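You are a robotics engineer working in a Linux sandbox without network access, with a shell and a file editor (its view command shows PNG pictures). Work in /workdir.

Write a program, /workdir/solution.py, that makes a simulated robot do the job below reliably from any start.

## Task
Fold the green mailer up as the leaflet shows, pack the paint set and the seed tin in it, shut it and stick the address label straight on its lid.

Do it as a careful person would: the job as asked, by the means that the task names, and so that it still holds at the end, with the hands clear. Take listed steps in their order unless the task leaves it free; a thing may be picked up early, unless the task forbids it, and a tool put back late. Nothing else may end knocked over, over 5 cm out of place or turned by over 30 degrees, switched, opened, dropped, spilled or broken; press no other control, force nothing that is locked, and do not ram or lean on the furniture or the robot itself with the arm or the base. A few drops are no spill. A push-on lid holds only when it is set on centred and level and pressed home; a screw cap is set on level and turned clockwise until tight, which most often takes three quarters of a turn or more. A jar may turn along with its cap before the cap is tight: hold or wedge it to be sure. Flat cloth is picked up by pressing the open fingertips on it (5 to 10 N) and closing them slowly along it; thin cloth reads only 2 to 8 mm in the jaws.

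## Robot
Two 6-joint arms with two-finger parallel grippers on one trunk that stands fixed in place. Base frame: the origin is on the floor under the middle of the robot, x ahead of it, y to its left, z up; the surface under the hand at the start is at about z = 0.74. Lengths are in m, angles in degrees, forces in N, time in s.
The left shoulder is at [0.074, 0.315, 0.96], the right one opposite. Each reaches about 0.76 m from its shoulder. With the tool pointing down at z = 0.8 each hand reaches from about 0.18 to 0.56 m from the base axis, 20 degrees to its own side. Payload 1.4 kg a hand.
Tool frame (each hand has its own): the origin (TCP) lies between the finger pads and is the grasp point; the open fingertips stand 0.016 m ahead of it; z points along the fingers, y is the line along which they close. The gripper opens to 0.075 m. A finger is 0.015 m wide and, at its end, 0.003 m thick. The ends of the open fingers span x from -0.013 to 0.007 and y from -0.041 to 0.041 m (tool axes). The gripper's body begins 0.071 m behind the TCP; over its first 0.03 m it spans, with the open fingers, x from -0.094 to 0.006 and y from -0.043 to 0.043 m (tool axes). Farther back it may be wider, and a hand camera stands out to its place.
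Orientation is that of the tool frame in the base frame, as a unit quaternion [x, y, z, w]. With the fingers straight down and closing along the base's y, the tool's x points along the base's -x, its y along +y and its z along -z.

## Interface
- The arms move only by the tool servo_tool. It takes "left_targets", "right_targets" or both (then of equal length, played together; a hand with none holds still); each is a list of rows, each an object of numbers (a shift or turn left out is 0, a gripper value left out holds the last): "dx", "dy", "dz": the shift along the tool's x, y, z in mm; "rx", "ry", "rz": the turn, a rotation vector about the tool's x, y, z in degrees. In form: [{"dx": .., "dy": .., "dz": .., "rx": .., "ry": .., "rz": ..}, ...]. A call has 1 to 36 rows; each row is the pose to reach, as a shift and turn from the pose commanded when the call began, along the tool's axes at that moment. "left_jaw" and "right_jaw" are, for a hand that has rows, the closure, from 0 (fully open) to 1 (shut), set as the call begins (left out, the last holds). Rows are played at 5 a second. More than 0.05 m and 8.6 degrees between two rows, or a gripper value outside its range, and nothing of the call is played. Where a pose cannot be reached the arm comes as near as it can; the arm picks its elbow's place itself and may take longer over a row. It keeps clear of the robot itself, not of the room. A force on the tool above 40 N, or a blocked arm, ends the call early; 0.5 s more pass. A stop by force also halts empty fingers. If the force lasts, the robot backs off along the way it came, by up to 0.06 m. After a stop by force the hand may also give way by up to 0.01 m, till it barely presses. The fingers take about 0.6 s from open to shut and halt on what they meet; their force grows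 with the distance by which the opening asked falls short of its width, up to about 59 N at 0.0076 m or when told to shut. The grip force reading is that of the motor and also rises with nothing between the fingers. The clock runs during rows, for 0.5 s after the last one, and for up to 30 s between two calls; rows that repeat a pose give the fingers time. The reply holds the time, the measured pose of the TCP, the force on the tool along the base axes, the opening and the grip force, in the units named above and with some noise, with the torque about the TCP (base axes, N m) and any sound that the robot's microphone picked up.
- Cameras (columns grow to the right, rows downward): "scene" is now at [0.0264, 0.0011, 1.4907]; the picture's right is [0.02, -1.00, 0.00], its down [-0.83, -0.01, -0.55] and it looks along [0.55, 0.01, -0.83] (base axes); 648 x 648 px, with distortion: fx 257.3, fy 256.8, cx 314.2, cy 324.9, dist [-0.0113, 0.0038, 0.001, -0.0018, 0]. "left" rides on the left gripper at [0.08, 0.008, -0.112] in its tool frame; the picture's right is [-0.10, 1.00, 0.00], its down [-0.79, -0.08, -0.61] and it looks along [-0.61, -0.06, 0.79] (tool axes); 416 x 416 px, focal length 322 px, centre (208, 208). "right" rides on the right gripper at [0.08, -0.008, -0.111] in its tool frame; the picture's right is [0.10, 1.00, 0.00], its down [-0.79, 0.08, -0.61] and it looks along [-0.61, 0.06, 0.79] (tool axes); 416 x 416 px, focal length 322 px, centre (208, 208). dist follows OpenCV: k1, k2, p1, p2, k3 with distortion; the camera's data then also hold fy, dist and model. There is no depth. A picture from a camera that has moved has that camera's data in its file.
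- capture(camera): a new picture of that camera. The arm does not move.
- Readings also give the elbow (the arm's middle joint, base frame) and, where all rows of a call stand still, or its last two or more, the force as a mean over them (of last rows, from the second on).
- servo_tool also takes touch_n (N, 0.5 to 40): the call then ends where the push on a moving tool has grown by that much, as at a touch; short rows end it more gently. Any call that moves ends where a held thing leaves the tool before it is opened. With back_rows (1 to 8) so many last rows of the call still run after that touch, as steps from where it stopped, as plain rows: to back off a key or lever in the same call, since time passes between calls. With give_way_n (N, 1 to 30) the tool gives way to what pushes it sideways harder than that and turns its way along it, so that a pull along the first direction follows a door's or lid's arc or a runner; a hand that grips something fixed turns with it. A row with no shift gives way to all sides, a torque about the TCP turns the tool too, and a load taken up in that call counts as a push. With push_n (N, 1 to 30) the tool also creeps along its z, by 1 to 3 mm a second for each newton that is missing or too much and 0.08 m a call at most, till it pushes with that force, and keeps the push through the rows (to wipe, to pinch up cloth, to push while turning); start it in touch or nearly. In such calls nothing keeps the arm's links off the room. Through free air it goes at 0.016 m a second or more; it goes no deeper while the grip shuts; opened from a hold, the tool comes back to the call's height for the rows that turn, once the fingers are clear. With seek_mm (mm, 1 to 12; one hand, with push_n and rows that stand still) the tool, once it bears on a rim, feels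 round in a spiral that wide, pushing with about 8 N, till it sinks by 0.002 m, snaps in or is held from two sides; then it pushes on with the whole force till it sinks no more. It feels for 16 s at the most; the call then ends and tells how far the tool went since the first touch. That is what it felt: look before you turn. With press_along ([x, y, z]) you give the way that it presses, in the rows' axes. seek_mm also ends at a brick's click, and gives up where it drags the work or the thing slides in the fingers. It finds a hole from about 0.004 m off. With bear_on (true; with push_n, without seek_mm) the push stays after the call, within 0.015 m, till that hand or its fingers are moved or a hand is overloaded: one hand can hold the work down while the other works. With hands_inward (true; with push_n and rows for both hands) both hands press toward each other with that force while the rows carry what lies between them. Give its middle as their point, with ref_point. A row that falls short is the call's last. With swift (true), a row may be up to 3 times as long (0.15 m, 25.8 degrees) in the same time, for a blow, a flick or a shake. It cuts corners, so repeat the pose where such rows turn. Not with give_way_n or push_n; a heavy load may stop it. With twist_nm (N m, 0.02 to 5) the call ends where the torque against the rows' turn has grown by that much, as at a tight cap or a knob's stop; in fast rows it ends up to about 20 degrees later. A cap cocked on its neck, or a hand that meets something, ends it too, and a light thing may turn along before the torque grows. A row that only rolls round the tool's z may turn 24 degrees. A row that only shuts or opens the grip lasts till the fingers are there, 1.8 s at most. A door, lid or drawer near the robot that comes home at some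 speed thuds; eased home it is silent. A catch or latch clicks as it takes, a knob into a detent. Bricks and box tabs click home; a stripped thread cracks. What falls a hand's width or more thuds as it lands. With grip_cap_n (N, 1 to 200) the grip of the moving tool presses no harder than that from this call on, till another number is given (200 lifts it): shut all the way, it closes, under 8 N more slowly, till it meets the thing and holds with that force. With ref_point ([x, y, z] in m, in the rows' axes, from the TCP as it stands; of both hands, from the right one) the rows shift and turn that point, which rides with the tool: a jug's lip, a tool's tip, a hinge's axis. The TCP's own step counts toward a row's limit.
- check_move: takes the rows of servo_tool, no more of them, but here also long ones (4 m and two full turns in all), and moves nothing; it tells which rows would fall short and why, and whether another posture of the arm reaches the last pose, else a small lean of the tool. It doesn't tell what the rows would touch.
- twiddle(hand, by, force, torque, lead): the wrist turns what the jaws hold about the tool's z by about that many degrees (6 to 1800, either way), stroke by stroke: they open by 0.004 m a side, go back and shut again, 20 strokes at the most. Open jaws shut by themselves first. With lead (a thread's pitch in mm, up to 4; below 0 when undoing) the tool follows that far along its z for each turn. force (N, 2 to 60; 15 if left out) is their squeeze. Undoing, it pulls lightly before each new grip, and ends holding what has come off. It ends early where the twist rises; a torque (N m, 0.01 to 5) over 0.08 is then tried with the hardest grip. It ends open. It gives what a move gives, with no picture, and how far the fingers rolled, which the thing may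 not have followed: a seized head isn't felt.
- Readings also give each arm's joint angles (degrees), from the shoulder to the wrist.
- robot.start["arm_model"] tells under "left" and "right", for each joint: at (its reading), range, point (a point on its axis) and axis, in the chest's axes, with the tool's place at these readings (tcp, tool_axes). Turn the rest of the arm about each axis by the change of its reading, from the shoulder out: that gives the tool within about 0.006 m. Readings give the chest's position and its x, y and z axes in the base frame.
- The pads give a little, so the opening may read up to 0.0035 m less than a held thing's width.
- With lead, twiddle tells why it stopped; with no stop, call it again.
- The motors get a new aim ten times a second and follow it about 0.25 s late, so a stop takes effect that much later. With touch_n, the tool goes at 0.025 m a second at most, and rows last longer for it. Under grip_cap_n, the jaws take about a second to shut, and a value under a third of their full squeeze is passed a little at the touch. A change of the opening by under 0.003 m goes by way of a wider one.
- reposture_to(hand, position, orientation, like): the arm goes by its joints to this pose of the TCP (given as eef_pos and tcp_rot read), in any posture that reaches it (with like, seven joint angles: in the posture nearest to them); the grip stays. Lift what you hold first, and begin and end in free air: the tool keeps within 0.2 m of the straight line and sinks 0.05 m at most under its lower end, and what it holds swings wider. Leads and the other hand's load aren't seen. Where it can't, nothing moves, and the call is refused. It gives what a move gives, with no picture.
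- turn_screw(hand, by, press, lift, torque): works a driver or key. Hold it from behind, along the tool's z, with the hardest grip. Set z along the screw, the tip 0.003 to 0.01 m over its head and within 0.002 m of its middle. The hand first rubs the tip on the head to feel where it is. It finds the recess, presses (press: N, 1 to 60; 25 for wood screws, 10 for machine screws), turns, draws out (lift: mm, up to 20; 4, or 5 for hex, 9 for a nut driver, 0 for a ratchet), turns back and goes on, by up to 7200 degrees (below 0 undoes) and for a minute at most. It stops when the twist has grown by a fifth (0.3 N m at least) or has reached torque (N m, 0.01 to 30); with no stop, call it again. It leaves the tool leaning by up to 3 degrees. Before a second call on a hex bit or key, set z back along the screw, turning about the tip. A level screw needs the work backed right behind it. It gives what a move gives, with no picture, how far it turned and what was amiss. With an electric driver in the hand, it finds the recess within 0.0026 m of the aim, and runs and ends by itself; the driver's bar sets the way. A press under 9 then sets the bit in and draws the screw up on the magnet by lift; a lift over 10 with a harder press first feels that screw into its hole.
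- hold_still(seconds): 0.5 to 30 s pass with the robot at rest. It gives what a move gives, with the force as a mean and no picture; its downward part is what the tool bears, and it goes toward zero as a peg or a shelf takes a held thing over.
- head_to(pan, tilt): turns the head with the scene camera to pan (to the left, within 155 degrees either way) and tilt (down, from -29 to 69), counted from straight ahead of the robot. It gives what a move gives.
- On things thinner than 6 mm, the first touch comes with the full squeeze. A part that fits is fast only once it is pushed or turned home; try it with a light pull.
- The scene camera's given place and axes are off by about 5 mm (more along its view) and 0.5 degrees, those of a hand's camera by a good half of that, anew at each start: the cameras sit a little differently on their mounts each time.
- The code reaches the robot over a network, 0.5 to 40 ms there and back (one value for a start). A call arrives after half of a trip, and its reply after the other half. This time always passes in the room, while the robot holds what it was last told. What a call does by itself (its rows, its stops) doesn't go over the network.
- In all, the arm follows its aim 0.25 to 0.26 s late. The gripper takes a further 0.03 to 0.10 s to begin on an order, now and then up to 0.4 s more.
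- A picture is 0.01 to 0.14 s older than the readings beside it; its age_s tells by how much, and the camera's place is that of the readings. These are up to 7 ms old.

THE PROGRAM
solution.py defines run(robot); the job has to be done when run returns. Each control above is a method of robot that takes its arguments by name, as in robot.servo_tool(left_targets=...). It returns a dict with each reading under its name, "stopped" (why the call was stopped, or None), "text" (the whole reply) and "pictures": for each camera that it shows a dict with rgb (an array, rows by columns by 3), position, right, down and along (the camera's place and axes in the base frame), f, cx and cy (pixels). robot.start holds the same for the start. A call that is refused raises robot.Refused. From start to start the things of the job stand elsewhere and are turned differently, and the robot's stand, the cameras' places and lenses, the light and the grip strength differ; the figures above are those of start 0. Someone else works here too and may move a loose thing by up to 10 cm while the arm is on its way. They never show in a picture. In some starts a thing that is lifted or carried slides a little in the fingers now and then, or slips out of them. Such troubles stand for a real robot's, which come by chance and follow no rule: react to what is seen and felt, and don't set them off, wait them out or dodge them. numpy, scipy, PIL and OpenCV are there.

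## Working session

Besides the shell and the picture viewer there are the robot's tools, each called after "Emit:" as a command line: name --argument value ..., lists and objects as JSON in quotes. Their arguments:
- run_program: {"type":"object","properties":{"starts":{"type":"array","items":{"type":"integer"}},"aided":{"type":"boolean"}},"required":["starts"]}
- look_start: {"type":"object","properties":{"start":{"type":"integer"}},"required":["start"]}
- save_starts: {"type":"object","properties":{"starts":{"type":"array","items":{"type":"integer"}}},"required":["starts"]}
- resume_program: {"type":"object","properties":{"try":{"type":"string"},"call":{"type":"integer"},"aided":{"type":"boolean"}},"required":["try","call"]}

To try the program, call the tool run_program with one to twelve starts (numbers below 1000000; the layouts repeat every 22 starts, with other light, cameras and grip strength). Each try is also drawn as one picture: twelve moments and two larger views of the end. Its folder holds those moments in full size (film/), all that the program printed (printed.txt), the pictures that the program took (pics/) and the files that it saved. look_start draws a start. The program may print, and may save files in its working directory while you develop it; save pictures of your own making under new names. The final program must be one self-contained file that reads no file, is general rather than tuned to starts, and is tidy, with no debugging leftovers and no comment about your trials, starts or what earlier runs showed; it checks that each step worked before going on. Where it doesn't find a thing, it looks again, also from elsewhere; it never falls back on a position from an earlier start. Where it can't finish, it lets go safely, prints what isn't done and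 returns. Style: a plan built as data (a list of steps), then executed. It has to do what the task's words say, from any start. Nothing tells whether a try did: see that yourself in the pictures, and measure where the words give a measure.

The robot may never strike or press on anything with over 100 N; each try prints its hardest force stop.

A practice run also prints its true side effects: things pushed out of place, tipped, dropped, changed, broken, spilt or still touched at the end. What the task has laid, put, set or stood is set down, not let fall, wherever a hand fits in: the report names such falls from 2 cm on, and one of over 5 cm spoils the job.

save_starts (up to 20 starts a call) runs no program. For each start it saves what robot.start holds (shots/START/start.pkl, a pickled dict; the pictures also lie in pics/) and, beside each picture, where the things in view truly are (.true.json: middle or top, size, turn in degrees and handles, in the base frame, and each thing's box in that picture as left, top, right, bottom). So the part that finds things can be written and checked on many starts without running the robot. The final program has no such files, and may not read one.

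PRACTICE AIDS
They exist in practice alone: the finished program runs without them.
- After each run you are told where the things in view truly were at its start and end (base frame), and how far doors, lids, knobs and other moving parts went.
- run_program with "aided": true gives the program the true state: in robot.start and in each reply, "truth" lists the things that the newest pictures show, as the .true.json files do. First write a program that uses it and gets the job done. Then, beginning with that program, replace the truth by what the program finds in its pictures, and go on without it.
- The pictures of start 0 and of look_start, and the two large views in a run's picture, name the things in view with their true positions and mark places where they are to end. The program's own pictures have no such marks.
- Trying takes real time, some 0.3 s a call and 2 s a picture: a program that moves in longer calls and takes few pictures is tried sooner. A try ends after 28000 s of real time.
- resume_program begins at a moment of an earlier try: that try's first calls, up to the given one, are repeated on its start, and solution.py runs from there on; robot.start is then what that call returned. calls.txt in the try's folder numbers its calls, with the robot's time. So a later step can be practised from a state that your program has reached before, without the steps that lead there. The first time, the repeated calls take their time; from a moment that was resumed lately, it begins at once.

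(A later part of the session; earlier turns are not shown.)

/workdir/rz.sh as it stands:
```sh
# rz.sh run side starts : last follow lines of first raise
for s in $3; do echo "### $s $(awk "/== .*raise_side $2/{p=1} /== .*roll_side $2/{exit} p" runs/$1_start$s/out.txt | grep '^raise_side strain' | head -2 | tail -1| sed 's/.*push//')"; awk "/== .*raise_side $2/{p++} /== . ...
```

```bash
cd /workdir; sed -n '/^def tuck_flap/,/^def press_lid/p' runs/088_start14/solution.py; cat dev/c1.py; cat src/f_touch.py
```

```text
def tuck_flap(cell, hand):
    """Pushes the flap in behind the front wall. The fingertip's friction first holds the lid up and then draws it down."""
    s, mailer = SIDE[hand], cell.mailer
    # lid, flap, push, drag towards the flap's edge, gap
    stages = [(mailer['lid'], mailer[FLAP], 0, 0, 15), (mailer['lid'], mailer[FLAP] + 4, 0.8, -0.4, 0),
              (49, max(68, mailer[FLAP] + 8), 1.8, -1.1, 0), (48, 82, 2.6, -1.4, 0), (48, 92, 3.2, -1.1, 0),
              (49, 101, 3.3, -0.6, 0), (52, 107, 3.3, -0.2, 0), (57, 107, 3.3, 0.1, 0), (62, 106, 3.3, 0.4, 0),
              (66, 104, 3.2, 0.7, 0), (70, 101, 2.8, 1.2, 0), (70, 96, 0, 0.3, 0), (68, 96, 0, 0, 25)]
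    touches = [Touch(mailer.changed({'lid': lid, FLAP: flap}), FLAP, (s * 4, 270, gap), push) for lid, flap, push, _, gap in stages]

    def plan(other_ways):
        ways, worst = plan_stroke(cell, hand, touches, other_ways)
        return [Way(way.pose, way.force + touch.mailer.frames()[FLAP][:3, 1] * drag)
                for way, touch, (*_, drag, _) in zip(ways, touches, stages)], worst

    yield from push_flap(cell, hand, plan)


def press_lid(cell, hand):
def main(cell):
    DETAIL.extend(['curl_flap','tuck_flap'])
    Foreman.TRIES=2
    cell.boss[2]='curl the flap under'
    work(cell,'press the lid shut')


# ----------------------------------------------------------------------------- planning of touches

def make_attitudes():
    """Orientations of the tool, from fingers straight down to nearly level."""
    rows = [(heading, lean, roll - heading) for lean in range(0, 90, 10)
            for heading in np.linspace(0, 360, max(1, 4 * round(8 * cos_sin(lean)[1])), endpoint=False)
            for roll in range(0, 360, 15)]
    heading, lean, roll = np.array(rows).T
    return turn('z', heading) @ turn('y', lean) @ turn('z', roll) @ DOWN


def make_hull():
    """Points along the edges of the shut fingers, from TIP."""
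    z = np.arange(16, -42, -2)
    back, front, thick = (np.interp(-z, (-16, 0, 22, 48), sizes)
                          for sizes in ((-6, -19, -42, -88), (5, 5.5, 6, 6), (2.4, 4.8, 12, 24)))
    return np.vstack([np.c_[x, side * thick, z] for x in (back, front) for side in (1, -1)]) * MM - TIP


ATTITUDES, HULL = make_attitudes(), make_hull()

# The fingertips at a spot (x, y of the flat mailer, gap) behind a panel's outer face, pushing with
# so many newtons; without a panel, at a place (x, y, z) in the mailer's frame. With `wedge`, a
# direction (x, y) in that frame, the tips must lead the fingers along it to get under an edge. With
# `point`, a direction (x, y, z), the fingers should point that way.
Touch = namedtuple('Touch', 'mailer panel spot push wedge point', defaults=[0, None, None])


def reach_for(touch, attitudes):
    """The tool's poses for a touch, its force, and how awkwardly the fingers meet the card."""
    hull = apply(attitudes, HULL)
    if touch.panel:
        frame = touch.mailer.frames()[touch.panel]
        spot = apply(inverse(PANELS[touch.panel].hinge), np.array([*touch.spot[:2], CARD / 2]) * MM)
        local = hull @ frame[:3, :3] + spot
        depth = (local[..., 2] - 3 * np.maximum(outside(touch.panel, local), 0)).max(-1).clip(0)
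        tips = apply(frame, spot) - np.outer(depth + (CARD / 2 + touch.spot[2]) * MM, frame[:3, 2])
        sunk = (TABLE - tips[:, 2] - hull[..., 2].min(-1)).clip(0)
        tips[:, 2] += sunk
        force, awkward = frame[:3, 2] * touch.push, (depth / 0.03) ** 2 + (sunk / 0.02) ** 2
    else:
        tips = touch.mailer.at(*touch.spot)[:3, 3] - np.outer(hull[..., 2].min(-1), (0, 0, 1))
        force, awkward = np.array([0, 0, -touch.push]), np.zeros(len(attitudes))
    if touch.wedge:
        ahead = np.where(hull[..., 2] > 18 * MM, hull @ (touch.mailer.pose[:3, :2] @ touch.wedge), -1).max(-1)
        awkward += lack(-ahead, 7 * MM, 18 * MM)
    if touch.point:
        awkward += 8 * (1 - attitudes[:, :3, 2] @ touch.mailer.pose[:3, :3] @ unit(touch.point))
    return shift(tips) @ attitudes @ shift(-TIP), force, awkward


def lack(value, least, plenty):
    return np.maximum((plenty - value) / (plenty - least), 0) ** 2


def strain(cell, hand, poses, force, mailers, other_ways=(), opening=0, skip=()):
    """How ill each pose suits the arm: 0 with reach and room to spare, about 1 at the limit."""
    arm, other = cell.arms[hand], cell.arms[OTHER[hand]]
    q = arm.joints(poses)
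    costs = lack(arm.slack(q), 2, 20)
    live = np.flatnonzero(costs < 1.3)
    q = q[live]
    led = q + arm.lead(q, force)
    command = arm.read_pose(led)
    sag = np.linalg.norm((command - arm.read_pose(q))[:, :3, 3], axis=1)
    cost = np.maximum(costs[live], lack(arm.slack(led), 1, 10)) + lack(sag, 0.11, 0.03)
    cost += lack(STAND.distance(apply(command, (0.087, 0, -0.121))), 0.026, 0.033)
    cost += np.max([lack(cell.room(hand, q, opening, mailer, True, skip), 0.003, 0.018) for mailer in mailers], 0)
    near = np.full(len(q), np.inf)
    for way in other_ways:
        there, jaws = other.joints(way.pose), {hand: opening, OTHER[hand]: way.opening}
        near = np.minimum.reduce([near, cell.apart({hand: q, OTHER[hand]: there}, jaws),
                                  cell.apart({hand: led, OTHER[hand]: there + other.lead(there, way.force)}, jaws)])
    costs[:] = 99
    costs[live] = cost + lack(near, 0.01, 0.05)
    return costs


def plan_stroke(cell, hand, touches, other_ways=()):
    """Ways through the touches on which the hand has most room and turns least, and the worst strain."""
    attitudes = turn('z', touches[0].mailer['yaw']) @ ATTITUDES
    flat = attitudes[:, :3, :3].reshape(-1, 9).astype(np.float32)
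    stages, total, last = [], None, None
    for touch in touches:
        poses, force, awkward = reach_for(touch, attitudes)
        costs = strain(cell, hand, poses, force, [touch.mailer], other_ways) + awkward
        kept, came_from = np.argsort(costs)[:700], None
        if stages:
            sums = total + 0.7 * (3 - flat[kept] @ flat[last].T)
            came_from, total = sums.argmin(1), sums.min(1) + costs[kept]
        else:
            total = costs[kept]
        stages.append((poses[kept], force, costs[kept], came_from))
        last = kept
    ways, worst, choice = [], 0, total.argmin()
    for poses, force, costs, came_from in stages[::-1]:
        ways.insert(0, Way(poses[choice], force))
        worst = max(worst, costs[choice])
        choice = None if came_from is None else came_from[choice]
    return ways, worst


def plan_hold(cell, hand, spots, force, mailers, other_ways=(), away_from=None):
    """The best way to press the mailer down at one of the spots, and its strain."""
    attitudes = turn('z', cell.mailer['yaw']) @ ATTITUDES[ATTITUDES[:, 2, 2] < -0.6]
    poses = np.vstack([reach_for(Touch(cell.mailer, None, (*spot, CARD)[:3]), attitudes)[0] for spot in spots])
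    costs = strain(cell, hand, poses, force, mailers, other_ways)
    crowding = 0
    if away_from is not None:
        bodies = apply(poses, Arm.BODY[:, :3] * MM)[:, :, None, :2]
        crowding = lack(np.linalg.norm(bodies - away_from[:, :2], axis=-1).min((1, 2)), 0, 0.15)
    best = (costs + crowding).argmin()
    return Way(poses[best], force), costs[best]


def arc(start, changes, panel, spot, push=0, to_spot=None, step=12):
    """Touches that follow the mailer from a state to that with the changes."""
    count = max(2, int(max(abs(value - start[key]) for key, value in changes.items()) / step) + 2)
    spots = np.linspace(spot, spot if to_spot is None else to_spot, count)
    return [Touch(start.changed({key: start[key] + share * (value - start[key]) for key, value in changes.items()}),
                  panel, spot, newtons)
            for share, spot, newtons in zip(np.linspace(0, 1, count), spots, np.linspace(*np.resize(push, 2), count))]


def plan_pair(cell, hand, touches, spots, held=slice(None)):
    """A stroke of the hand and a hold of the other one that keep clear of each other, and their strain."""
    mailers, force = [touch.mailer for touch in touches[held]], np.array([0, 0, -14])
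    tips = np.array([reach_for(touch, DOWN[None])[0][0, :3, 3] for touch in touches])
    hold, _ = plan_hold(cell, OTHER[hand], spots[:1], force, mailers, away_from=tips)
    ways, worst = plan_stroke(cell, hand, touches, [hold])
    hold, cost = plan_hold(cell, OTHER[hand], spots, force, mailers, ways[::2] + ways[-1:])
    return ways, hold, max(worst, cost)


def plan_prise(cell, hand, panel, edge, spots):
    """A function that gives the ways on which a finger's pad bears on a flat panel's cut edge, the
    other hand's hold against that, and the worst strain."""
    along, radius, _ = apply(inverse(PANELS[panel].hinge), np.array([*edge, 0]) * MM)
    hinge = cell.mailer.pose @ PANELS[panel].hinge @ shift(along, 0, -CARD / 2 * MM)
    hold_force = hinge[:3, :3] @ (0, 4.5, -17)
    hold, _ = plan_hold(cell, OTHER[hand], spots[:1], hold_force, [cell.mailer],
                        away_from=apply(hinge, [(0, 0, 0), (0, radius, 0)]))

    def way(side, tilt, angle, push=0, lift=0, beyond=0, height=0):
        attitude = turn('x', -8) @ turn('z', 90 - 90 * side) @ DOWN @ turn('y', -tilt)
        point = apply(turn('x', angle), (0, radius + beyond * MM, height * MM))
        return Way(hinge @ shift(point) @ attitude @ shift(-5 * MM, -side * 21 * MM, -16 * MM),
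                   (hinge @ turn('x', angle))[:3, :3] @ (0, -push, lift), 42)

    def samples(grip):
        return [way(*grip, 0, 0, -3, 12), way(*grip, 0, 10, -3), way(*grip, 25, 10, 2), way(*grip, 55, 4, 2)]

    worst, grip = min((max(strain(cell, hand, w.pose[None], w.force, [cell.mailer], [hold], w.opening)[0]
                           for w in samples((side, tilt))) + ((tilt - 10) / 60) ** 2, (side, tilt))
                      for side in (1, -1) for tilt in range(0, 41, 5))
    hold, cost = plan_hold(cell, OTHER[hand], spots, hold_force, [cell.mailer], samples(grip))
    return partial(way, *grip), hold, max(worst, cost)


def plan_look(cell, hand, target, distance, heading, elevation=45):
    """A pose from which the hand's camera sees the target past the fingers, from about the
    direction given, and which leaves the scene camera's sight of it free."""
    arm, cameras = cell.arms[hand], ATTITUDES @ cell.mounts[hand]
    sight = cameras[:, :3, :3] @ unit((0, -0.28, 1))
    poses = shift(target - distance * sight - cameras[:, :3, 3]) @ ATTITUDES
    wanted = -apply(turn('z', heading) @ turn('y', -elevation), (1, 0, 0))
    other = Way(cell.aimed(OTHER[hand]), opening=OPEN)
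    costs = strain(cell, hand, poses, NO_FORCE, [cell.mailer], [other], OPEN) + 4 * (1 - sight @ wanted)
    best = np.argsort(costs)[:150]
    centres, radii = arm.balls(arm.joints(poses[best]), OPEN)
    ray = unit(HEAD - target)
    aside = (np.linalg.norm(np.cross(centres - target, ray), axis=-1) - radii).min(-1)
    return poses[best[np.nanargmin(costs[best] + lack(aside, 0.05, 0.17))]]


def watch(cell):
    """Pictures of the mailer from the head and from both sides."""
    target = cell.mailer.at(0, 20, 40)[:3, 3]
    for hand in sorted(HANDS, key=lambda hand: -cell.aimed(hand)[2, 3]):
        with suppress(Trouble):
            cell.travel(hand, plan_look(cell, hand, target, 0.42, -SIDE[hand] * 110))
    return [cell.look(camera) for camera in ('scene', *HANDS)]


def observe(cell, views, hidden=()):
    """Brings the mailer's state up to date, and gives its likeness to the views."""
    creases = [name for name in STEP_TO if 'top' not in name and name not in cell.locked and name not in hidden]
    cell.mailer = fit_mailer(views, cell.mailer, creases)
    return likeness(views, cell.mailer)


def best_ways(cell, hand, options, mailers, other_ways=(), skip=()):
    """Of several lists of ways (the preferred ones first), that with the least strain, and that strain."""
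    costs = np.max([strain(cell, hand, np.array([way.pose for way in ways]), ways[0].force, [mailer], other_ways,
                           ways[0].opening, skip) for ways, mailer in zip(zip(*options), mailers)], 0)
    best = (costs + np.linspace(0, 0.3, len(options))).argmin()
    return options[best], costs[best]


def plan_ridge(cell, hand, mailers, other_ways=()):
    """The best way to press on top of the hand's side of the box with the backs of the fingers."""
    s, level = SIDE[hand], -apply(ATTITUDES, unit((-1, 0, 1)))[:, 2]
    across, _, rise = apply(ATTITUDES, unit((-1, 0, -1))).T
    options = [[Way(cell.mailer.at(s * 87, 0, 67) @ ATTITUDES[i] @ shift(19 * MM, 0, 0), np.array([0, 0, -12]))] * len(mailers)
               for i in np.argsort(-level - s * across) if level[i] > 0.82 and s * across[i] > 0.6 and rise[i] > 0.12]
    ways, cost = best_ways(cell, hand, options, mailers, other_ways, side_panels(hand))
    return ways[0], cost
```

```bash
cd /workdir; for d in runs/088_start14 runs/089_start14; do echo == $d; sed -n '19,$p' $d/out.txt | sed 's/^[0-9]* #[0-9]* *//;s/ w0//g;s/\.push_flap//' | grep -v '^curl\|^ *curl' | cut -c1-170 | head -70; done
```

```text
== runs/088_start14
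  seen x=432 yaw=-88 F=90 B=91 lid=39 tuck=66 Lfe=90 Lbe=90 Lo=90 Lt=90 Li=180 Lw=89 Rfe=90 Rbe=90 Ro=90 Rt=90 Ri=180 Rw=89 |
== 1875s #1350 tuck_flap left 
  strain 0.2 
 l[-5,-61,157] e[-1,-1,0] F[0.1,0.1,-0.1] r[-10,65,49] e[0,0,0] F[0.3,-0.3,0.0] Lo=90 Ro=90
 l[-6,-56,137] e[-2,-1,-3] F[-0.3,-0.0,0.1] r[-9,62,50] e[0,-2,1] F[-0.2,-0.5,-0.3] x=430 lid=40 tuck=71
 l[-5,-62,117] e[-1,4,1] F[-0.3,0.6,-0.2] r[-10,61,50] e[0,-4,1] F[-0.4,-1.3,-0.3] lid=47 tuck=80
 l[-6,-56,113] e[-2,6,0] F[0.1,1.1,-0.4] r[-11,60,50] e[-1,-5,0] F[-0.1,-2.1,-0.3] tuck=88
 l[-7,-51,109] e[-3,7,2] F[0.1,1.6,-0.4] r[-11,60,50] e[-1,-5,1] F[-0.1,-2.5,-0.3] tuck=98
 l[-6,-46,104] e[-2,7,3] F[0.1,1.7,-0.7] r[-11,60,50] e[-1,-5,1] F[-0.1,-2.5,-0.4] tuck=106
 l[-7,-44,96] e[-3,7,3] F[0.3,2.1,-1.0] r[-11,60,50] e[-1,-5,1] F[-0.1,-2.5,-0.3] lid=50 tuck=112
 l[-7,-47,85] e[-3,6,2] F[-0.0,1.7,-0.6] r[-11,60,50] e[-1,-5,1] F[-0.1,-2.5,-0.3] lid=54
 l[-8,-50,74] e[-4,5,0] F[-0.0,1.8,-0.1] r[-11,60,50] e[-1,-5,1] F[-0.1,-2.5,-0.3] 
 l[-8,-51,67] e[-4,6,0] F[-0.4,0.9,0.5] r[-11,60,50] e[-1,-5,1] F[-0.0,-2.5,-0.3] 
 l[-7,-51,65] e[-3,8,5] F[0.6,2.0,-2.1] r[-11,60,50] e[-1,-5,1] F[-0.4,-1.7,-0.6] 
 l[-4,-57,66] e[0,5,5] F[0.4,-0.5,-1.5] r[-10,67,51] e[0,2,2] F[-0.5,0.1,-0.3] x=427 F=89 tuck=109
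 l[-6,-84,71] e[-2,0,0] F[-0.1,-0.2,0.3] r[-10,67,51] e[0,2,2] F[-0.3,-0.1,-0.3] lid=44 tuck=66
.unpress r[-9,66,108] e[1,1,-1] F[-0.3,0.0,0.2] 
  seen x=427 lid=46 tuck=97 | tuck+32 doubt131
  seen F=100 tuck=66 | F+13
  FAILED
== 1927s #1424 tuck_flap left RETRY
  strain 0.2 
 l[-6,-70,144] e[-2,-1,-2] F[0.0,-0.1,0.0] r[-9,64,48] e[1,0,-1] F[0.1,-0.2,0.1] 
 l[-6,-63,127] e[-2,0,-1] F[0.4,1.0,-0.3] r[-9,61,50] e[1,-3,1] F[-0.4,-0.3,-0.4] tuck=70
 l[-6,-64,116] e[-2,3,1] F[0.1,0.6,-0.0] r[-9,59,49] e[1,-5,-1] F[-0.4,-1.2,-0.3] x=425 lid=47 tuck=79
 l[-7,-60,111] e[-3,3,-1] F[0.2,1.6,-0.6] r[-10,58,48] e[0,-6,-1] F[-0.3,-1.8,-0.4] tuck=88
 l[-8,-55,106] e[-4,3,0] F[0.2,1.9,-0.8] r[-10,58,49] e[0,-6,0] F[-0.3,-2.2,-0.6] tuck=97
 l[-8,-50,102] e[-4,4,2] F[0.4,2.2,-1.0] r[-10,57,49] e[0,-6,0] F[-0.2,-2.4,-0.5] tuck=106
 l[-7,-48,93] e[-3,3,2] F[0.6,2.8,-0.9] r[-10,57,49] e[0,-6,0] F[-0.2,-2.3,-0.5] lid=51 tuck=111
 l[-7,-50,85] e[-3,4,2] F[0.4,2.2,-0.8] r[-10,57,49] e[0,-6,-1] F[-0.2,-2.3,-0.4] lid=56
 l[-8,-51,75] e[-4,4,2] F[0.0,1.7,-1.0] r[-10,57,49] e[0,-6,0] F[-0.3,-2.2,-0.6] lid=61
 l[-8,-54,67] e[-4,3,1] F[0.0,1.7,-1.3] r[-10,57,49] e[0,-6,-1] F[-0.4,-2.0,-0.5] lid=66
 l[-7,-55,65] e[-3,4,6] F[0.6,2.4,-2.8] r[-10,58,48] e[0,-6,-1] F[-0.6,-1.3,-0.7] tuck=108
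 l[-5,-58,66] e[-1,4,6] F[0.6,0.1,-2.0] r[-9,67,51] e[1,4,2] F[-0.3,-0.5,-0.6] F=86 tuck=101
 l[-5,-84,69] e[-1,0,-1] F[-0.2,-0.2,0.4] r[-9,66,51] e[1,2,2] F[-0.6,-0.0,-0.5] x=420 y=-2
.unpress r[-9,64,108] e[1,1,-1] F[-0.0,-0.1,0.0] 
  seen x=421 lid=65 tuck=97 | F+15 doubt42
== 1979s #1494 press_lid left 
.follow l[-11,-37,101] e[-1,-6,-6] F[0.0,-0.3,-0.4] 
.follow l[-11,-36,101] e[-1,-2,2] F[0.2,0.3,-2.0] 
.follow l[-11,-41,87] e[-1,-3,-4] F[0.0,-0.3,-1.2] 
.follow l[-12,-42,80] e[-2,-3,-2] F[0.3,0.2,-1.5] 
.follow l[-13,-42,70] e[-3,-1,-3] F[0.3,-0.3,-0.8] 
.follow l[-12,-43,63] e[-2,-2,-2] F[0.2,0.1,-0.8] 
.wait l[-12,-43,62] e[-2,-2,-2] F[0.2,-0.0,-0.6] r[179,-44,234] e[0,-1,0] F[-0.3,0.0,-0.0] lid=91 tuck=89 Lfe=90 Rfe=90
.unpress l[-10,-41,114] e[0,0,-1] F[-0.1,-0.3,0.2] 
  seen lid=92 tuck=86 | F+15
== runs/089_start14
  seen x=433 yaw=-88 F=95 B=92 lid=38 tuck=67 Lfe=90 Lbe=90 Lo=90 Lt=90 Li=180 Lw=89 Rfe=90 Rbe=90 Ro=90 Rt=90 Ri=180 Rw=92 |
== 1875s #1350 tuck_flap left 
  strain 0.3 
 l[-6,-25,169] e[0,-1,-2] F[-0.7,-0.3,0.7] w40 r[-11,64,49] e[-1,0,0] F[0.1,0.0,0.0] 
 l[-6,-23,147] e[-1,0,-1] F[0.4,0.5,-0.3] w40 r[-10,63,49] e[0,-2,0] F[0.2,-0.5,-0.1] x=430 lid=40 tuck=68
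 l[-6,-27,140] e[-1,1,1] F[0.3,1.4,-1.2] w40 r[-10,62,49] e[0,-3,0] F[-0.1,-1.0,-0.2] lid=43 tuck=78
 l[-6,-23,132] e[-1,4,4] F[0.6,2.4,-2.1] w40 r[-10,61,49] e[0,-3,0] F[-0.0,-1.8,-0.2] lid=50 tuck=86
 l[-4,-24,124] e[2,0,2] F[-0.0,3.3,-1.9] w40 r[-10,61,48] e[0,-4,-1] F[0.2,-2.3,-0.1] lid=54
 l[-4,-25,116] e[1,-2,1] F[-0.0,4.1,-2.3] w40 r[-11,61,49] e[-1,-4,0] F[-0.3,-2.2,-0.4] lid=57 tuck=90
 l[-4,-29,108] e[2,-2,2] F[0.5,4.6,-3.0] w40 r[-11,61,48] e[-1,-4,-1] F[-0.2,-2.3,-0.3] lid=62
 l[-3,-34,98] e[2,-2,1] F[0.3,4.3,-2.2] w40 r[-10,60,49] e[0,-4,-1] F[-0.2,-2.3,-0.2] lid=69
 l[-3,-38,90] e[2,-3,0] F[-0.2,3.8,-2.1] w40 r[-10,61,49] e[0,-3,-1] F[-0.2,-2.1,-0.3] lid=74 tuck=88
 l[-6,-43,77] e[-1,-4,-5] F[-0.8,2.4,-0.3] w40 r[-10,62,49] e[0,-3,-1] F[-0.0,-2.0,-0.3] lid=77 tuck=84
 l[-6,-49,82] e[-1,-3,-1] F[0.7,1.2,-2.0] w40 r[-7,67,50] e[3,3,0] F[-0.8,0.1,-0.6] lid=75 tuck=74
 l[-5,-43,130] e[1,1,2] F[0.5,0.5,-0.6] w40 r[-9,65,49] e[1,1,0] F[-0.5,0.2,-0.4] x=432 lid=52 tuck=69
.unpress r[-9,65,109] e[1,1,0] F[-0.2,0.0,-0.1] 
  seen lid=47 tuck=97 | tuck+32 doubt60
  seen F=89 tuck=65 |
  FAILED
== 1926s #1420 tuck_flap left RETRY
  strain 1.1 
 l[-5,-36,158] e[0,0,-2] F[-0.3,-0.1,0.5] w40 r[-9,65,48] e[1,1,-1] F[-0.6,0.4,-0.4] yaw=-90 lid=46 tuck=65
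 l[-8,-33,135] e[-2,0,-1] F[0.3,0.6,-0.4] w40 r[-10,62,48] e[0,-2,-1] F[0.3,-0.6,0.1] x=430 lid=48 tuck=67
 l[-8,-31,131] e[-2,0,-2] F[-0.1,1.3,-0.4] w40 r[-10,60,47] e[0,-3,-2] F[0.1,-1.1,0.2] tuck=77
 l[-6,-24,130] e[-1,3,1] F[0.2,1.8,-0.8] w40 r[-10,60,48] e[0,-3,-1] F[-0.0,-1.7,-0.1] lid=52 tuck=84
 l[-5,-24,125] e[1,0,2] F[0.0,3.1,-2.0] w40 r[-10,60,48] e[0,-3,-1] F[-0.2,-2.0,-0.2] lid=55
 l[-4,-26,115] e[1,-4,0] F[0.0,3.9,-1.7] w40 r[-10,60,48] e[0,-4,-1] F[0.1,-2.7,0.0] lid=60
 l[-4,-30,108] e[1,-4,2] F[0.6,4.7,-3.0] w40 r[-10,60,48] e[0,-4,-1] F[0.2,-2.7,0.2] lid=65
 l[-4,-35,98] e[1,-4,0] F[0.5,4.4,-2.4] w40 r[-10,60,47] e[0,-4,-2] F[0.2,-2.7,0.1] lid=71
 l[-4,-38,90] e[1,-3,0] F[0.5,4.7,-2.9] w40 r[-10,60,48] e[0,-3,-1] F[0.0,-2.4,0.0] lid=76
 l[-8,-44,77] e[-3,-5,-5] F[0.0,3.5,-1.7] w40 r[-9,61,47] e[0,-3,-2] F[-0.3,-1.6,-0.1] lid=79 tuck=81
 l[-7,-49,81] e[-2,-3,-3] F[0.4,0.9,-1.4] w40 r[-11,67,52] e[-1,3,3] F[-0.4,0.1,-0.5] lid=75 tuck=75
 l[-6,-43,130] e[0,0,1] F[0.4,0.5,-0.7] w40 r[-9,66,49] e[1,2,0] F[-0.3,-0.2,-0.3] x=432 lid=52 tuck=67
.unpress r[-8,64,108] e[2,1,-1] F[-0.0,-0.4,-0.1] 
  seen lid=52 tuck=97 | tuck+32 doubt112
  seen tuck=66 |
  FAILED
GAVE UP tuck the flap in
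.let_go l[-182,-49,231] e[-1,0,-2] F[0.3,0.1,-0.0] w55 y=2 lid=50 tuck=65
.let_go r[184,-45,236] e[1,0,2] F[-0.6,0.4,-0.1] w15 
```

```bash
cd /workdir; cat src/k_plan.py; cat src/d_cell.py
```

```text
# ----------------------------------------------------------------------------------------- plan

# Where the mailer should lie: about this x (mm) and yaw, and so far (mm) from the table's edge.
# It is left at a place that suits the step unless that is odder than `leeway`.
Station = namedtuple('Station', 'x yaw footing leeway')
NEAR, REARING, FOLDING = Station(345, -90, 15, 0.3), Station(405, -85, 105, 0.3), Station(405, -90, 70, 0.3)
SHUTTING, TUCKING, LABELLING = Station(430, -90, 70, 0.6), Station(430, -90, 60, 2), Station(430, -90, 60, 3)

# creases: for each, the least angle that shows success, and the usual one. proof: a further test.
# needs: earlier steps that must still hold. hides: creases out of sight afterwards. ease: the strain
# above which a better place for the mailer is sought. Unless `vital`, a failed step is passed over.
Step = namedtuple('Step', 'what action args station creases needs proof hides ease vital',
                  defaults=[(), None, {}, (), lambda cell: True, (), 1.2, True])


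def make_plan():
    wings = [hand + ' lid wing' for hand in HANDS]
    plan = [
        Step('find everything on the table', survey),
        *[Step(f'calibrate the {hand} arm', calibrate, [hand]) for hand in HANDS],
        Step('prise a lid wing up', prise_wing, ['left'], NEAR, {wings[0]: (14, 25)}),
        Step('crease the front wall', crease_front, ['left'], REARING, {FRONT: (20, 36)}, ['prise a lid wing up'], ease=1.8),
        Step('crease the back wall', raise_back, ['left'], FOLDING, {BACK: (28, 45)}, ['prise a lid wing up'], ease=1.8),
        Step('stand the front wall up', stand_front, ['left'], FOLDING, {FRONT: (74, 83)}),
        Step('stand the back wall up', stand_back, ['left'], FOLDING, {BACK: (74, 83), 'lid': (-20, 4)}, ease=1.5),
        *[Step(f'fold the {hand} {end} ear in', fold_ear, [hand, end + ' wall'], FOLDING, {f'{hand} {end} ear': (70, 82)})
          for hand in HANDS for end in ('back', 'front')],
        *[Step(f'prise the {hand} side up', prise_side, [hand], FOLDING, {hand + ' inner wall': (10, 18)}) for hand in HANDS]]
    for hand in HANDS:
        outer, top, inner, *ears = side_panels(hand)
        plan += [
            Step(f'raise the {hand} side', raise_side, [hand], FOLDING, {outer: (35, 54), top: (0, 32), inner: (30, 54)},
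                 [*[f'fold the {ear} in' for ear in ears], f'prise the {hand} side up']),
            Step(f'roll the {hand} side in', roll_side, [hand], FOLDING, {outer: (75, 90), top: (0, 80), inner: (155, 180)}, ease=1.6),
            Step(f"click the {hand} side's tabs home", seat_side, [hand], None, {inner: (155, 180)}, [f'roll the {hand} side in'],
                 lambda cell, inner=inner: inner in cell.locked)]
    for name in GIFTS:
        plan += [
            Step(f'find the {name}', locate, ['left', name], proof=lambda cell, name=name: name in cell.found),
            Step(f'bring the {name} within reach', draw_nearer, ['left', name], needs=[f'find the {name}'],
                 proof=partial(within_reach, hand='left', name=name)),
            Step(f'pack the {name}', pack, ['left', name], SHUTTING, needs=[f'bring the {name} within reach'],
                 proof=lambda cell, name=name: name in cell.packed, ease=1.6)]
    return plan + [
        *[Step(f'fold the {wing} in', fold_wing, [hand], SHUTTING, {wing: (78, 88)}, ease=2) for hand, wing in zip(HANDS, wings)],
        Step('crease the tuck flap', fold_flap, ['left'], SHUTTING, {FLAP: (35, 52), 'lid': (-20, 0)}, ease=2),
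        Step('lower the lid', lower_lid, ['left'], SHUTTING, {'lid': (35, 48), FLAP: (0, 49)},
             [f'fold the {wing} in' for wing in wings], ease=2),
        Step('curl the flap under', curl_flap, ['left'], TUCKING, {FLAP: (57, 66)}, ['lower the lid'], ease=2.5),
        Step('tuck the flap in', tuck_flap, ['left'], TUCKING, {'lid': (64, 75), FLAP: (80, 97)},
             ['lower the lid', 'curl the flap under'], hides=[FLAP, FRONT, BACK, *wings], ease=2.5),
        Step('press the lid shut', press_lid, ['left'], None, {'lid': (86, 94), FLAP: (0, 86)}),
        Step('find the label', locate_label, ['right'], proof=lambda cell: LABEL in cell.found),
        Step('stick the label on the lid', stick_label, ['right'], LABELLING, needs=['find the label'],
             proof=lambda cell: LABEL not in cell.blocks, ease=1.8),
        Step('press the label down', press_label, [], LABELLING, ease=2, vital=False),
        Step('leave the lid shut', press_lid, ['left'], None, {'lid': (86, 94)}, proof=lambda cell: cell.mailer['lid'] >= 86)]


def imagined(cell, mailer):
    twin = copy(cell)
    twin.mailer = mailer
    return twin


def choose_place(cell, step, strain_here):
    """Where the mailer should lie for the step, which is rehearsed at the likeliest places."""
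    mailer, station = cell.mailer, step.station
    least = cell.table_edge / MM + station.footing

    def oddness(x, y, yaw):
        return ((x - max(station.x, least)) / 70) ** 2 + ((y + 10) / 200) ** 2 + (wrap(yaw - station.yaw) / 45) ** 2 + lack(x, least - 15, least)

    odd = oddness(mailer['x'], mailer['y'], mailer['yaw'])
    if strain_here < step.ease and odd < station.leeway:
        return mailer
    places = np.stack(np.meshgrid(*PLACES.values(), indexing='ij'), -1).reshape(-1, 3)
    odds = oddness(*places.T) + lack(clearances(cell)[0].ravel(), 0.002, 0.025) ** 2
    best, least_cost, fresh = mailer, strain_here + odd - 0.3, np.ones(len(places), bool)
    for count in range(40):
        number = np.where(fresh, odds, np.inf).argmin()
        if odds[number] > least_cost or count > 0 and least_cost < step.ease + count / 12:
            break
        there = mailer.changed(dict(zip(PLACES, map(float, places[number]))))
        cost = next(step.action(imagined(cell, there), *step.args)) + odds[number]
        if cost < least_cost:
            best, least_cost = there, cost
        fresh &= np.linalg.norm((places - places[number]) / (28, 45, 9), axis=1) > 1 + count / 30
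    return best


def let_go(cell):
    """Takes the hands off the mailer and puts back what they carry."""
    for hand in HANDS:
        with suppress(Trouble, cell.robot.Refused):
            cell.move({hand: [cell.pose(hand)]}, jaws={} if hand in cell.taken_from else {hand: min(cell.grip(hand) + 15, OPEN)})
            if not cell.idle(hand):
                pose, arm = cell.pose(hand), cell.arms[hand]
                exits = np.array([above(pose, up) @ shift(0, 0, -back * MM) for up, back in ((40, 0), (25, 25), (5, 40), (15, 0))])
                q = arm.joints(exits)
                cell.move({hand: [exits[np.where(arm.slack(q) > 1, cell.room(hand, q, 0, cell.mailer), -1).argmax()]]})
    for hand, way in list(cell.taken_from.items()):
        with suppress(Trouble, cell.robot.Refused):
            if cell.grip(hand) > 10 or way.opening < OPEN:
                cell.travel(hand, above(way.pose, 40))
                cell.move({hand: [way]})
            cell.release(hand, way.opening)
            cell.move({hand: [cell.aimed(hand) @ shift(0, 0, -0.04)]})


class Foreman:
    """Carries a plan out, checking each step and trying it again where it has failed."""

    TRIES = 4

    def __init__(self, cell, plan):
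        self.cell, self.steps = cell, {step.what: step for step in plan}
        self.tried, self.finished, self.failures = set(), set(), Counter()

    def bent(self, step):
        return all(self.cell.mailer[name] >= least for name, (least, _) in step.creases.items())

    def holds(self, step):
        if step.proof is not Step._field_defaults['proof']:
            return step.proof(self.cell)
        return step.what in (self.tried if step.creases else self.finished) and self.bent(step)

    def prepare(self, step):
        """The step's action, planned and ready, with the mailer at a place that suits it."""
        action = step.action(self.cell, *step.args)
        worst = next(action)
        if step.station and (place := choose_place(self.cell, step, worst)) is not self.cell.mailer:
            slide(self.cell, place)
            observe(self.cell, watch(self.cell))
            action = step.action(self.cell, *step.args)
            worst = next(action)
        if worst > 5:
            raise Trouble('the hands have no room for it')
        return action

    def act(self, step):
        action = self.prepare(step)
        self.tried.add(step.what)
        perform(action)
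        self.finished.add(step.what)

    def inspect(self, step):
        """Matches the pictures with the mailer as the step should leave it, and as it was before."""
        cell, unchanged = self.cell, copy(self.cell)
        if step.what in self.tried:
            cell.mailer = cell.mailer.changed({name: usual for name, (_, usual) in step.creases.items()})
        views = watch(cell)
        doubt = observe(unchanged, list(map(copy, views))) - observe(cell, views, step.hides)
        if doubt > (50 if self.bent(step) else -20):
            cell.mailer = unchanged.mailer
        if self.bent(step):
            cell.locked.update(step.hides)

    def attempt(self, step):
        for part in [self.act] + [self.inspect] * bool(step.creases or step.station):
            try:
                part(step)
            except Exception as trouble:
                print(f'While trying to {step.what}: {trouble}')
                let_go(self.cell)

    def ensure(self, step):
        """Whether the step holds in the end."""
        while not self.holds(step):
            if self.failures[step.what] >= self.TRIES or not all(self.ensure(self.steps[need]) for need in step.needs):
                return False
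            if not self.holds(step):
                self.attempt(step)
                self.failures[step.what] += not self.holds(step)
        return True

    def carry_out(self):
        """Gives the steps that are not done."""
        undone = list(self.steps)
        for step in self.steps.values():
            if self.ensure(step):
                undone.remove(step.what)
            elif step.vital:
                break
        return undone


def run(robot):
    cell = Cell(robot)
    undone = Foreman(cell, make_plan()).carry_out()
    let_go(cell)
    with suppress(Trouble, robot.Refused):
        cell.park()
    print('Not done: ' + '; '.join(undone) if undone else 'The mailer is folded, packed, shut and labelled.')


# --------------------------------------------------------------------------------------- motion

DOWN = turn('y', 180)                    # fingers down, hand camera towards the robot
PARK = {hand: np.array([-56 * SIDE[hand], 9, 91, 78, 0, -16 * SIDE[hand]], float) for hand in HANDS}
STAND = Block(shift(0, 0, 0.796), (0.325, 1.0, 0.2))
MAST = Block(shift(-0.02, 0, 1.2), (0.16, 0.14, 0.8))
HEAD = np.array([0.03, 0, 1.49])
OPEN = 75                                # mm
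TIP = np.array([0, 0, 0.014])
JOINT_STEP = np.array([5, 5, 5, 6.5, 6.5, 7.5])      # degrees a row, in free air
NO_FORCE = np.zeros(3)
Way = namedtuple('Way', 'pose force opening', defaults=[NO_FORCE, 0])


class Cell:
    """The robot, with what is known about its arms and the things on the table."""

    def __init__(self, robot):
        self.robot, self.reply = robot, robot.start
        self.arms = {hand: Arm(hand) for hand in HANDS}
        self.mounts = {hand: inverse(self.read_pose(hand)) @ given_pose(robot.start['pictures'][hand])
                       for hand in HANDS}
        self.opening = {hand: robot.start[hand + '_grip_width'] / MM for hand in HANDS}
        self.command, self.aim, self.force, self.lag = {}, {}, {}, {}
        self.scene_error = np.eye(4)
        self.blocks = {'stand': STAND, 'mast': MAST}
        self.mailer, self.table_edge = Mailer(), None
        self.clicks = 0
        self.locked = set()              # creases that are held and mostly hidden
        self.unsure = set()              # hands whose last command is not known exactly
        self.taken_from = {}             # where a hand took what it carries
        self.last_seen = {}              # where a carried thing was when it left the hand
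        self.found = set()               # things seen from near by and not touched since
        self.packed = {}                 # things seen in the box, in the mailer's frame
        self.forget_commands(HANDS)

    def read_pose(self, hand):
        pose = shift(self.reply[hand + '_eef_pos'])
        pose[:3, :3] = Rotation.from_quat(self.reply[hand + '_tcp_rot']).as_matrix()
        return pose

    def joints(self, hand):
        return self.arms[hand].read_joints(self.read_pose(hand))

    def pose(self, hand):
        return self.arms[hand].pose(self.joints(hand))

    def aimed(self, hand):
        return self.arms[hand].pose(self.aim[hand])

    def push(self, hand):
        arm = self.arms[hand]
        return arm.push(self.joints(hand), arm.read_joints(self.command[hand]) - self.lag[hand] * arm.FRICTION)

    def grip(self, hand):
        return self.reply[hand + '_grip_width'] / MM

    def idle(self, hand):
        return hand not in self.taken_from and self.room(hand, self.aim[hand], 0, self.mailer) > 0.022

    def forget_commands(self, hands):
        for hand in hands:
            self.command[hand], self.aim[hand] = self.read_pose(hand), self.joints(hand)
            self.force[hand], self.lag[hand] = NO_FORCE, np.zeros(6)
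            self.unsure.add(hand)

    def restate_command(self, hand):
        """Rows count from the last command, which a stop leaves uncertain; this gives it anew."""
        pose = self.command[hand]
        with suppress(self.robot.Refused):
            self.reply = self.robot.reposture_to(hand=hand, position=pose[:3, 3].tolist(),
                                                 orientation=Rotation.from_matrix(pose[:3, :3]).as_quat().tolist(),
                                                 like=list(map(float, self.reply[hand + '_joint angles'])))
            self.unsure.discard(hand)

    def wait(self, seconds):
        self.reply = self.robot.hold_still(seconds=seconds)
        self.clicks += 'click' in self.reply['text']

    def look(self, camera):
        picture = self.robot.capture(camera=camera)['pictures'][camera]
        joints = {hand: self.joints(hand) for hand in HANDS}
        if camera in HANDS:
            joints[camera] = self.arms[camera].read_joints(given_pose(picture) @ inverse(self.mounts[camera]))
            pose = self.eye(camera, joints[camera], self.arms[camera].error)
        else:
            pose = given_pose(picture) @ self.scene_error
        view = View(picture, pose, [self.arms[hand].balls(joints[hand], self.grip(hand)) for hand in HANDS])
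        view.joints = joints.get(camera)
        return view

    def eye(self, hand, q, error):
        return self.arms[hand].pose(q, error) @ self.mounts[hand] @ rigid(error[11:14] * MM, error[14:17])

    def room(self, hand, q, opening, mailer, touching=False, skip=()):
        """The arm's least distance from the table, the things on it and the mailer. With `touching`
        the ends of the fingers may be at the table and the mailer."""
        centres, radii = self.arms[hand].balls(np.nan_to_num(q), opening)
        gaps = np.minimum(centres[..., 2] - TABLE, mailer.distance(centres, skip))
        for block in self.packed.values():
            gaps = np.minimum(gaps, block.distance(apply(inverse(mailer.pose), centres)))
        if touching:
            gaps[..., :8] += np.repeat([0.1, 0.016, 0.011, 0.005], 2)
        for name, block in self.blocks.items():
            if name not in skip:
                gaps = np.minimum(gaps, block.distance(centres))
        return (gaps - radii).min(-1)

    def apart(self, q, opening=None):
        (a, a_radii), (b, b_radii) = [self.arms[hand].balls(q[hand], (opening or self.opening)[hand]) for hand in HANDS]
        squares = (a * a).sum(-1)[..., None] + (b * b).sum(-1)[..., None, :] - 2 * a @ np.swapaxes(b, -1, -2)
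        return (np.sqrt(np.abs(squares)) - a_radii[:, None] - b_radii).min((-1, -2))

    def commands(self, tracks, slowness):
        """Rows that the servo takes, as (number in the tracks, {hand: (pose, lag)})."""
        rows, last = [], {hand: (self.command[hand], self.lag[hand]) for hand in tracks}
        led = {hand: self.aim[hand] + self.arms[hand].lead(self.aim[hand], self.force[hand]) for hand in tracks}
        for number, together in enumerate(zip(*tracks.values())):
            count, now = 0, {}
            for hand, (q, force) in zip(tracks, together):
                arm = self.arms[hand]
                step = q + arm.lead(q, force) - led[hand]
                led[hand], lag = led[hand] + step, np.clip(last[hand][1] + step / 0.15, -1, 1)
                if arm.slack(led[hand]) < -2:
                    raise Trouble(f'the {hand} hand cannot reach')
                now[hand] = arm.read_pose(led[hand] + lag * arm.FRICTION), lag
                change = inverse(last[hand][0]) @ now[hand][0]
                count = max(count, np.linalg.norm(change[:3, 3]) / 0.048,
                            np.linalg.norm(rotation_vector(change)) / 8.2, arm.haste(q, step) / 50)
            for share in np.linspace(0, 1, (int(count) + 1) * slowness + 1)[1:]:
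                rows.append((number, {hand: (between(last[hand][0], pose, [share])[0], lag)
                                      for hand, (pose, lag) in now.items()}))
            last = now
        return rows

    def play(self, tracks, jaws=None, slowness=1, patience=8, **options):
        """Plays, for each hand given, a track of (joint angles, force); `jaws` are openings in mm.
        After a jolt that stops the robot and then is gone, the rest is played more slowly. It is also
        played on where the robot stops because card slides between fingers that carry nothing."""
        rows = self.commands(tracks, slowness)
        still = {hand: [(self.aim[hand], self.force[hand])] for hand in HANDS if hand not in tracks}
        closures = {hand + '_jaw': float(np.clip(1 - opening / OPEN, 0, 1)) for hand, opening in (jaws or {}).items()}
        while rows:
            steps = {hand: inverse(self.command[hand]) @ [row[hand][0] for _, row in rows[:36]] for hand in tracks}
            count = min(np.cumprod(np.linalg.norm(rotation_vector(s), axis=1) < 120).sum() for s in steps.values())
            targets = {hand + '_targets': [dict(zip(('dx', 'dy', 'dz', 'rx', 'ry', 'rz'), map(float, row)))
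                                           for row in np.c_[s[:, :3, 3] / MM, rotation_vector(s)][:count]]
                       for hand, s in steps.items()}
            verdict = self.robot.check_move(**targets)['text']
            if 'fall short' in verdict:
                raise Trouble(verdict)
            self.reply = self.robot.servo_tool(**targets, **closures, **options)
            self.opening.update(jaws or {})
            self.clicks += 'click' in self.reply['text']
            stopped = self.reply['stopped']
            if stopped:
                self.forget_commands(HANDS)
                why = re.search(r'row (\d+) \((\w+) hand\): the (force|held thing)', stopped)
                if not why or not patience or np.linalg.norm(self.reply[why[2] + '_force']) > 25:
                    raise Trouble(stopped)
                jolt = why[3] == 'force'
                if slowness > 2 if jolt else self.arms[why[2]].load:
                    raise Trouble(stopped)
                first = rows[np.clip(int(why[1]) - 2 * jolt, 0, count - 1)][0]
                self.play(still, slowness=3)
                return self.play({hand: track[first:] for hand, track in tracks.items()}, jaws,
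                                 slowness + jolt, patience - 1, **options)
            if 'out of reach' in self.reply['text']:
                self.forget_commands(tracks)
                raise Trouble('a move fell short')
            for hand, (pose, lag) in rows[count - 1][1].items():
                self.command[hand], self.lag[hand] = pose, lag
                self.aim[hand], self.force[hand] = tracks[hand][rows[count - 1][0]]
            rows = rows[count:]

    def move(self, ways, speed=0.05, jaws=None, **options):
        """Moves the fingertips of the hands given in straight lines through equally many ways."""
        tracks = {hand: [] for hand in ways}
        last = [Way(self.aimed(hand), self.force[hand]) for hand in ways]
        for together in zip(*ways.values()):
            together = [way if isinstance(way, Way) else Way(way) for way in together]
            count = 1 + int(max(max(np.linalg.norm(apply(b.pose, TIP) - apply(a.pose, TIP)) / (0.2 * speed),
                                    np.linalg.norm(rotation_vector(inverse(a.pose) @ b.pose)) / 5,
                                    np.linalg.norm(b.force - a.force) / 2) for a, b in zip(last, together)))
            share = np.arange(1, count + 1) / count
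            for hand, a, b in zip(ways, last, together):
                tracks[hand] += zip(self.arms[hand].joints(between(a.pose, b.pose, share, TIP)),
                                    a.force + np.outer(share, b.force - a.force))
            last = together
        self.play(tracks, jaws, **options)

    def follow(self, hand, ways, most, **options):
        """Goes through the ways, each time with the push (at most so many newtons) that the last one took.
        Ends early where it takes much more; gives the number of ways gone."""
        extra = 0
        for gone, way in enumerate(ways, 1):
            planned, along = np.linalg.norm(way.force), unit(way.force)
            self.move({hand: [Way(way.pose, along * np.clip(planned + extra, 0, most))]}, jaws={hand: way.opening}, **options)
            extra = self.push(hand) @ along - planned
            if np.linalg.norm(self.push(hand)) > most + 6:
                break
        return gone

    def set_jaws(self, hand, opening, rows=3, **options):
        self.play({hand: [(self.aim[hand], self.force[hand])] * rows}, {hand: opening}, **options)

    def release(self, hand, opening):
        self.set_jaws(hand, opening)
        self.arms[hand].load = []
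        del self.taken_from[hand]

    def travel(self, hand, pose, opening=None):
        """Takes the hand through free air to the pose, round whatever is in the way."""
        arm, start = self.arms[hand], self.aim[hand]
        opening = self.opening[hand] if opening is None else opening
        widest = {**self.opening, hand: max(opening, self.opening[hand])}
        goal = arm.joints(pose)
        if arm.slack(goal) < -2:
            raise Trouble(f'the {hand} hand cannot reach')
        if self.idle(OTHER[hand]) and self.apart({**self.aim, hand: goal}, widest) < 0.04:
            self.park(OTHER[hand])

        def room(q):
            return np.minimum(self.room(hand, q, widest[hand], self.mailer), self.apart({**self.aim, hand: q}, widest))

        def line(stops, step):
            return np.vstack([np.linspace(a, b, 2 + int(np.abs(b - a).max() / step))[1:] for a, b in zip(stops, stops[1:])])

        def shortfall(stops):
            q = np.vstack([start, line(stops, 1.5)])
            gaps, tips = room(q), apply(arm.read_pose(q), TIP)
            wanted = np.minimum.reduce([np.full(len(q), 0.025)] + [
                gaps[end] - 0.003 + 0.2 * np.linalg.norm(tips - tips[end], axis=1) for end in (0, -1)])
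            return (wanted - gaps).max()

        random = np.random.default_rng(0)
        ends = (self.aimed(hand), pose)
        routes = [[start, goal]]
        for size in np.linspace(0.03, 0.25, 300):
            vias = [arm.joints(shift(size * (random.normal(0, 0.4, 3) + (0, 0, 0.7))) @ end
                               @ shift(0, 0, -size * random.random())) for end in ends]
            if random.random() < 0.3:
                vias.insert(1, PARK[hand] / 2 + (start + goal) / 4 + random.normal(0, 15, 6))
            routes.append([start] + [via for via in vias if arm.slack(via) > 0 and random.random() < 0.8] + [goal])
        routes.sort(key=lambda stops: len(line(stops, 1.5)))
        best = (np.inf, None)
        for stops in routes:
            best = min(best, (shortfall(stops), stops), key=lambda pair: pair[0])
            if best[0] <= 0:
                break
        if best[0] > 0.012:
            raise Trouble(f'the {hand} hand has no free way')
        path = np.vstack([start, line(best[1], 1)])
        rows = np.cumsum([0] + [max(np.abs(step / JOINT_STEP).max(), arm.haste(q, step) / 45)
                                for q, step in zip(path, np.diff(path, axis=0))])
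        when = np.r_[0.4, np.arange(1.2, rows[-1], 1), rows[-1], rows[-1]]
        self.play({hand: [(q, NO_FORCE) for q in np.transpose([np.interp(when, rows, q) for q in path.T])]},
                  {hand: opening})
        if hand in self.unsure and room(goal) > 0.015:
            self.restate_command(hand)

    def park(self, *hands):
        for hand in sorted(hands or HANDS, key=lambda hand: -self.aimed(hand)[2, 3]):
            if np.abs(self.aim[hand] - PARK[hand]).max() > 5:
                self.travel(hand, self.arms[hand].pose(PARK[hand]))
```

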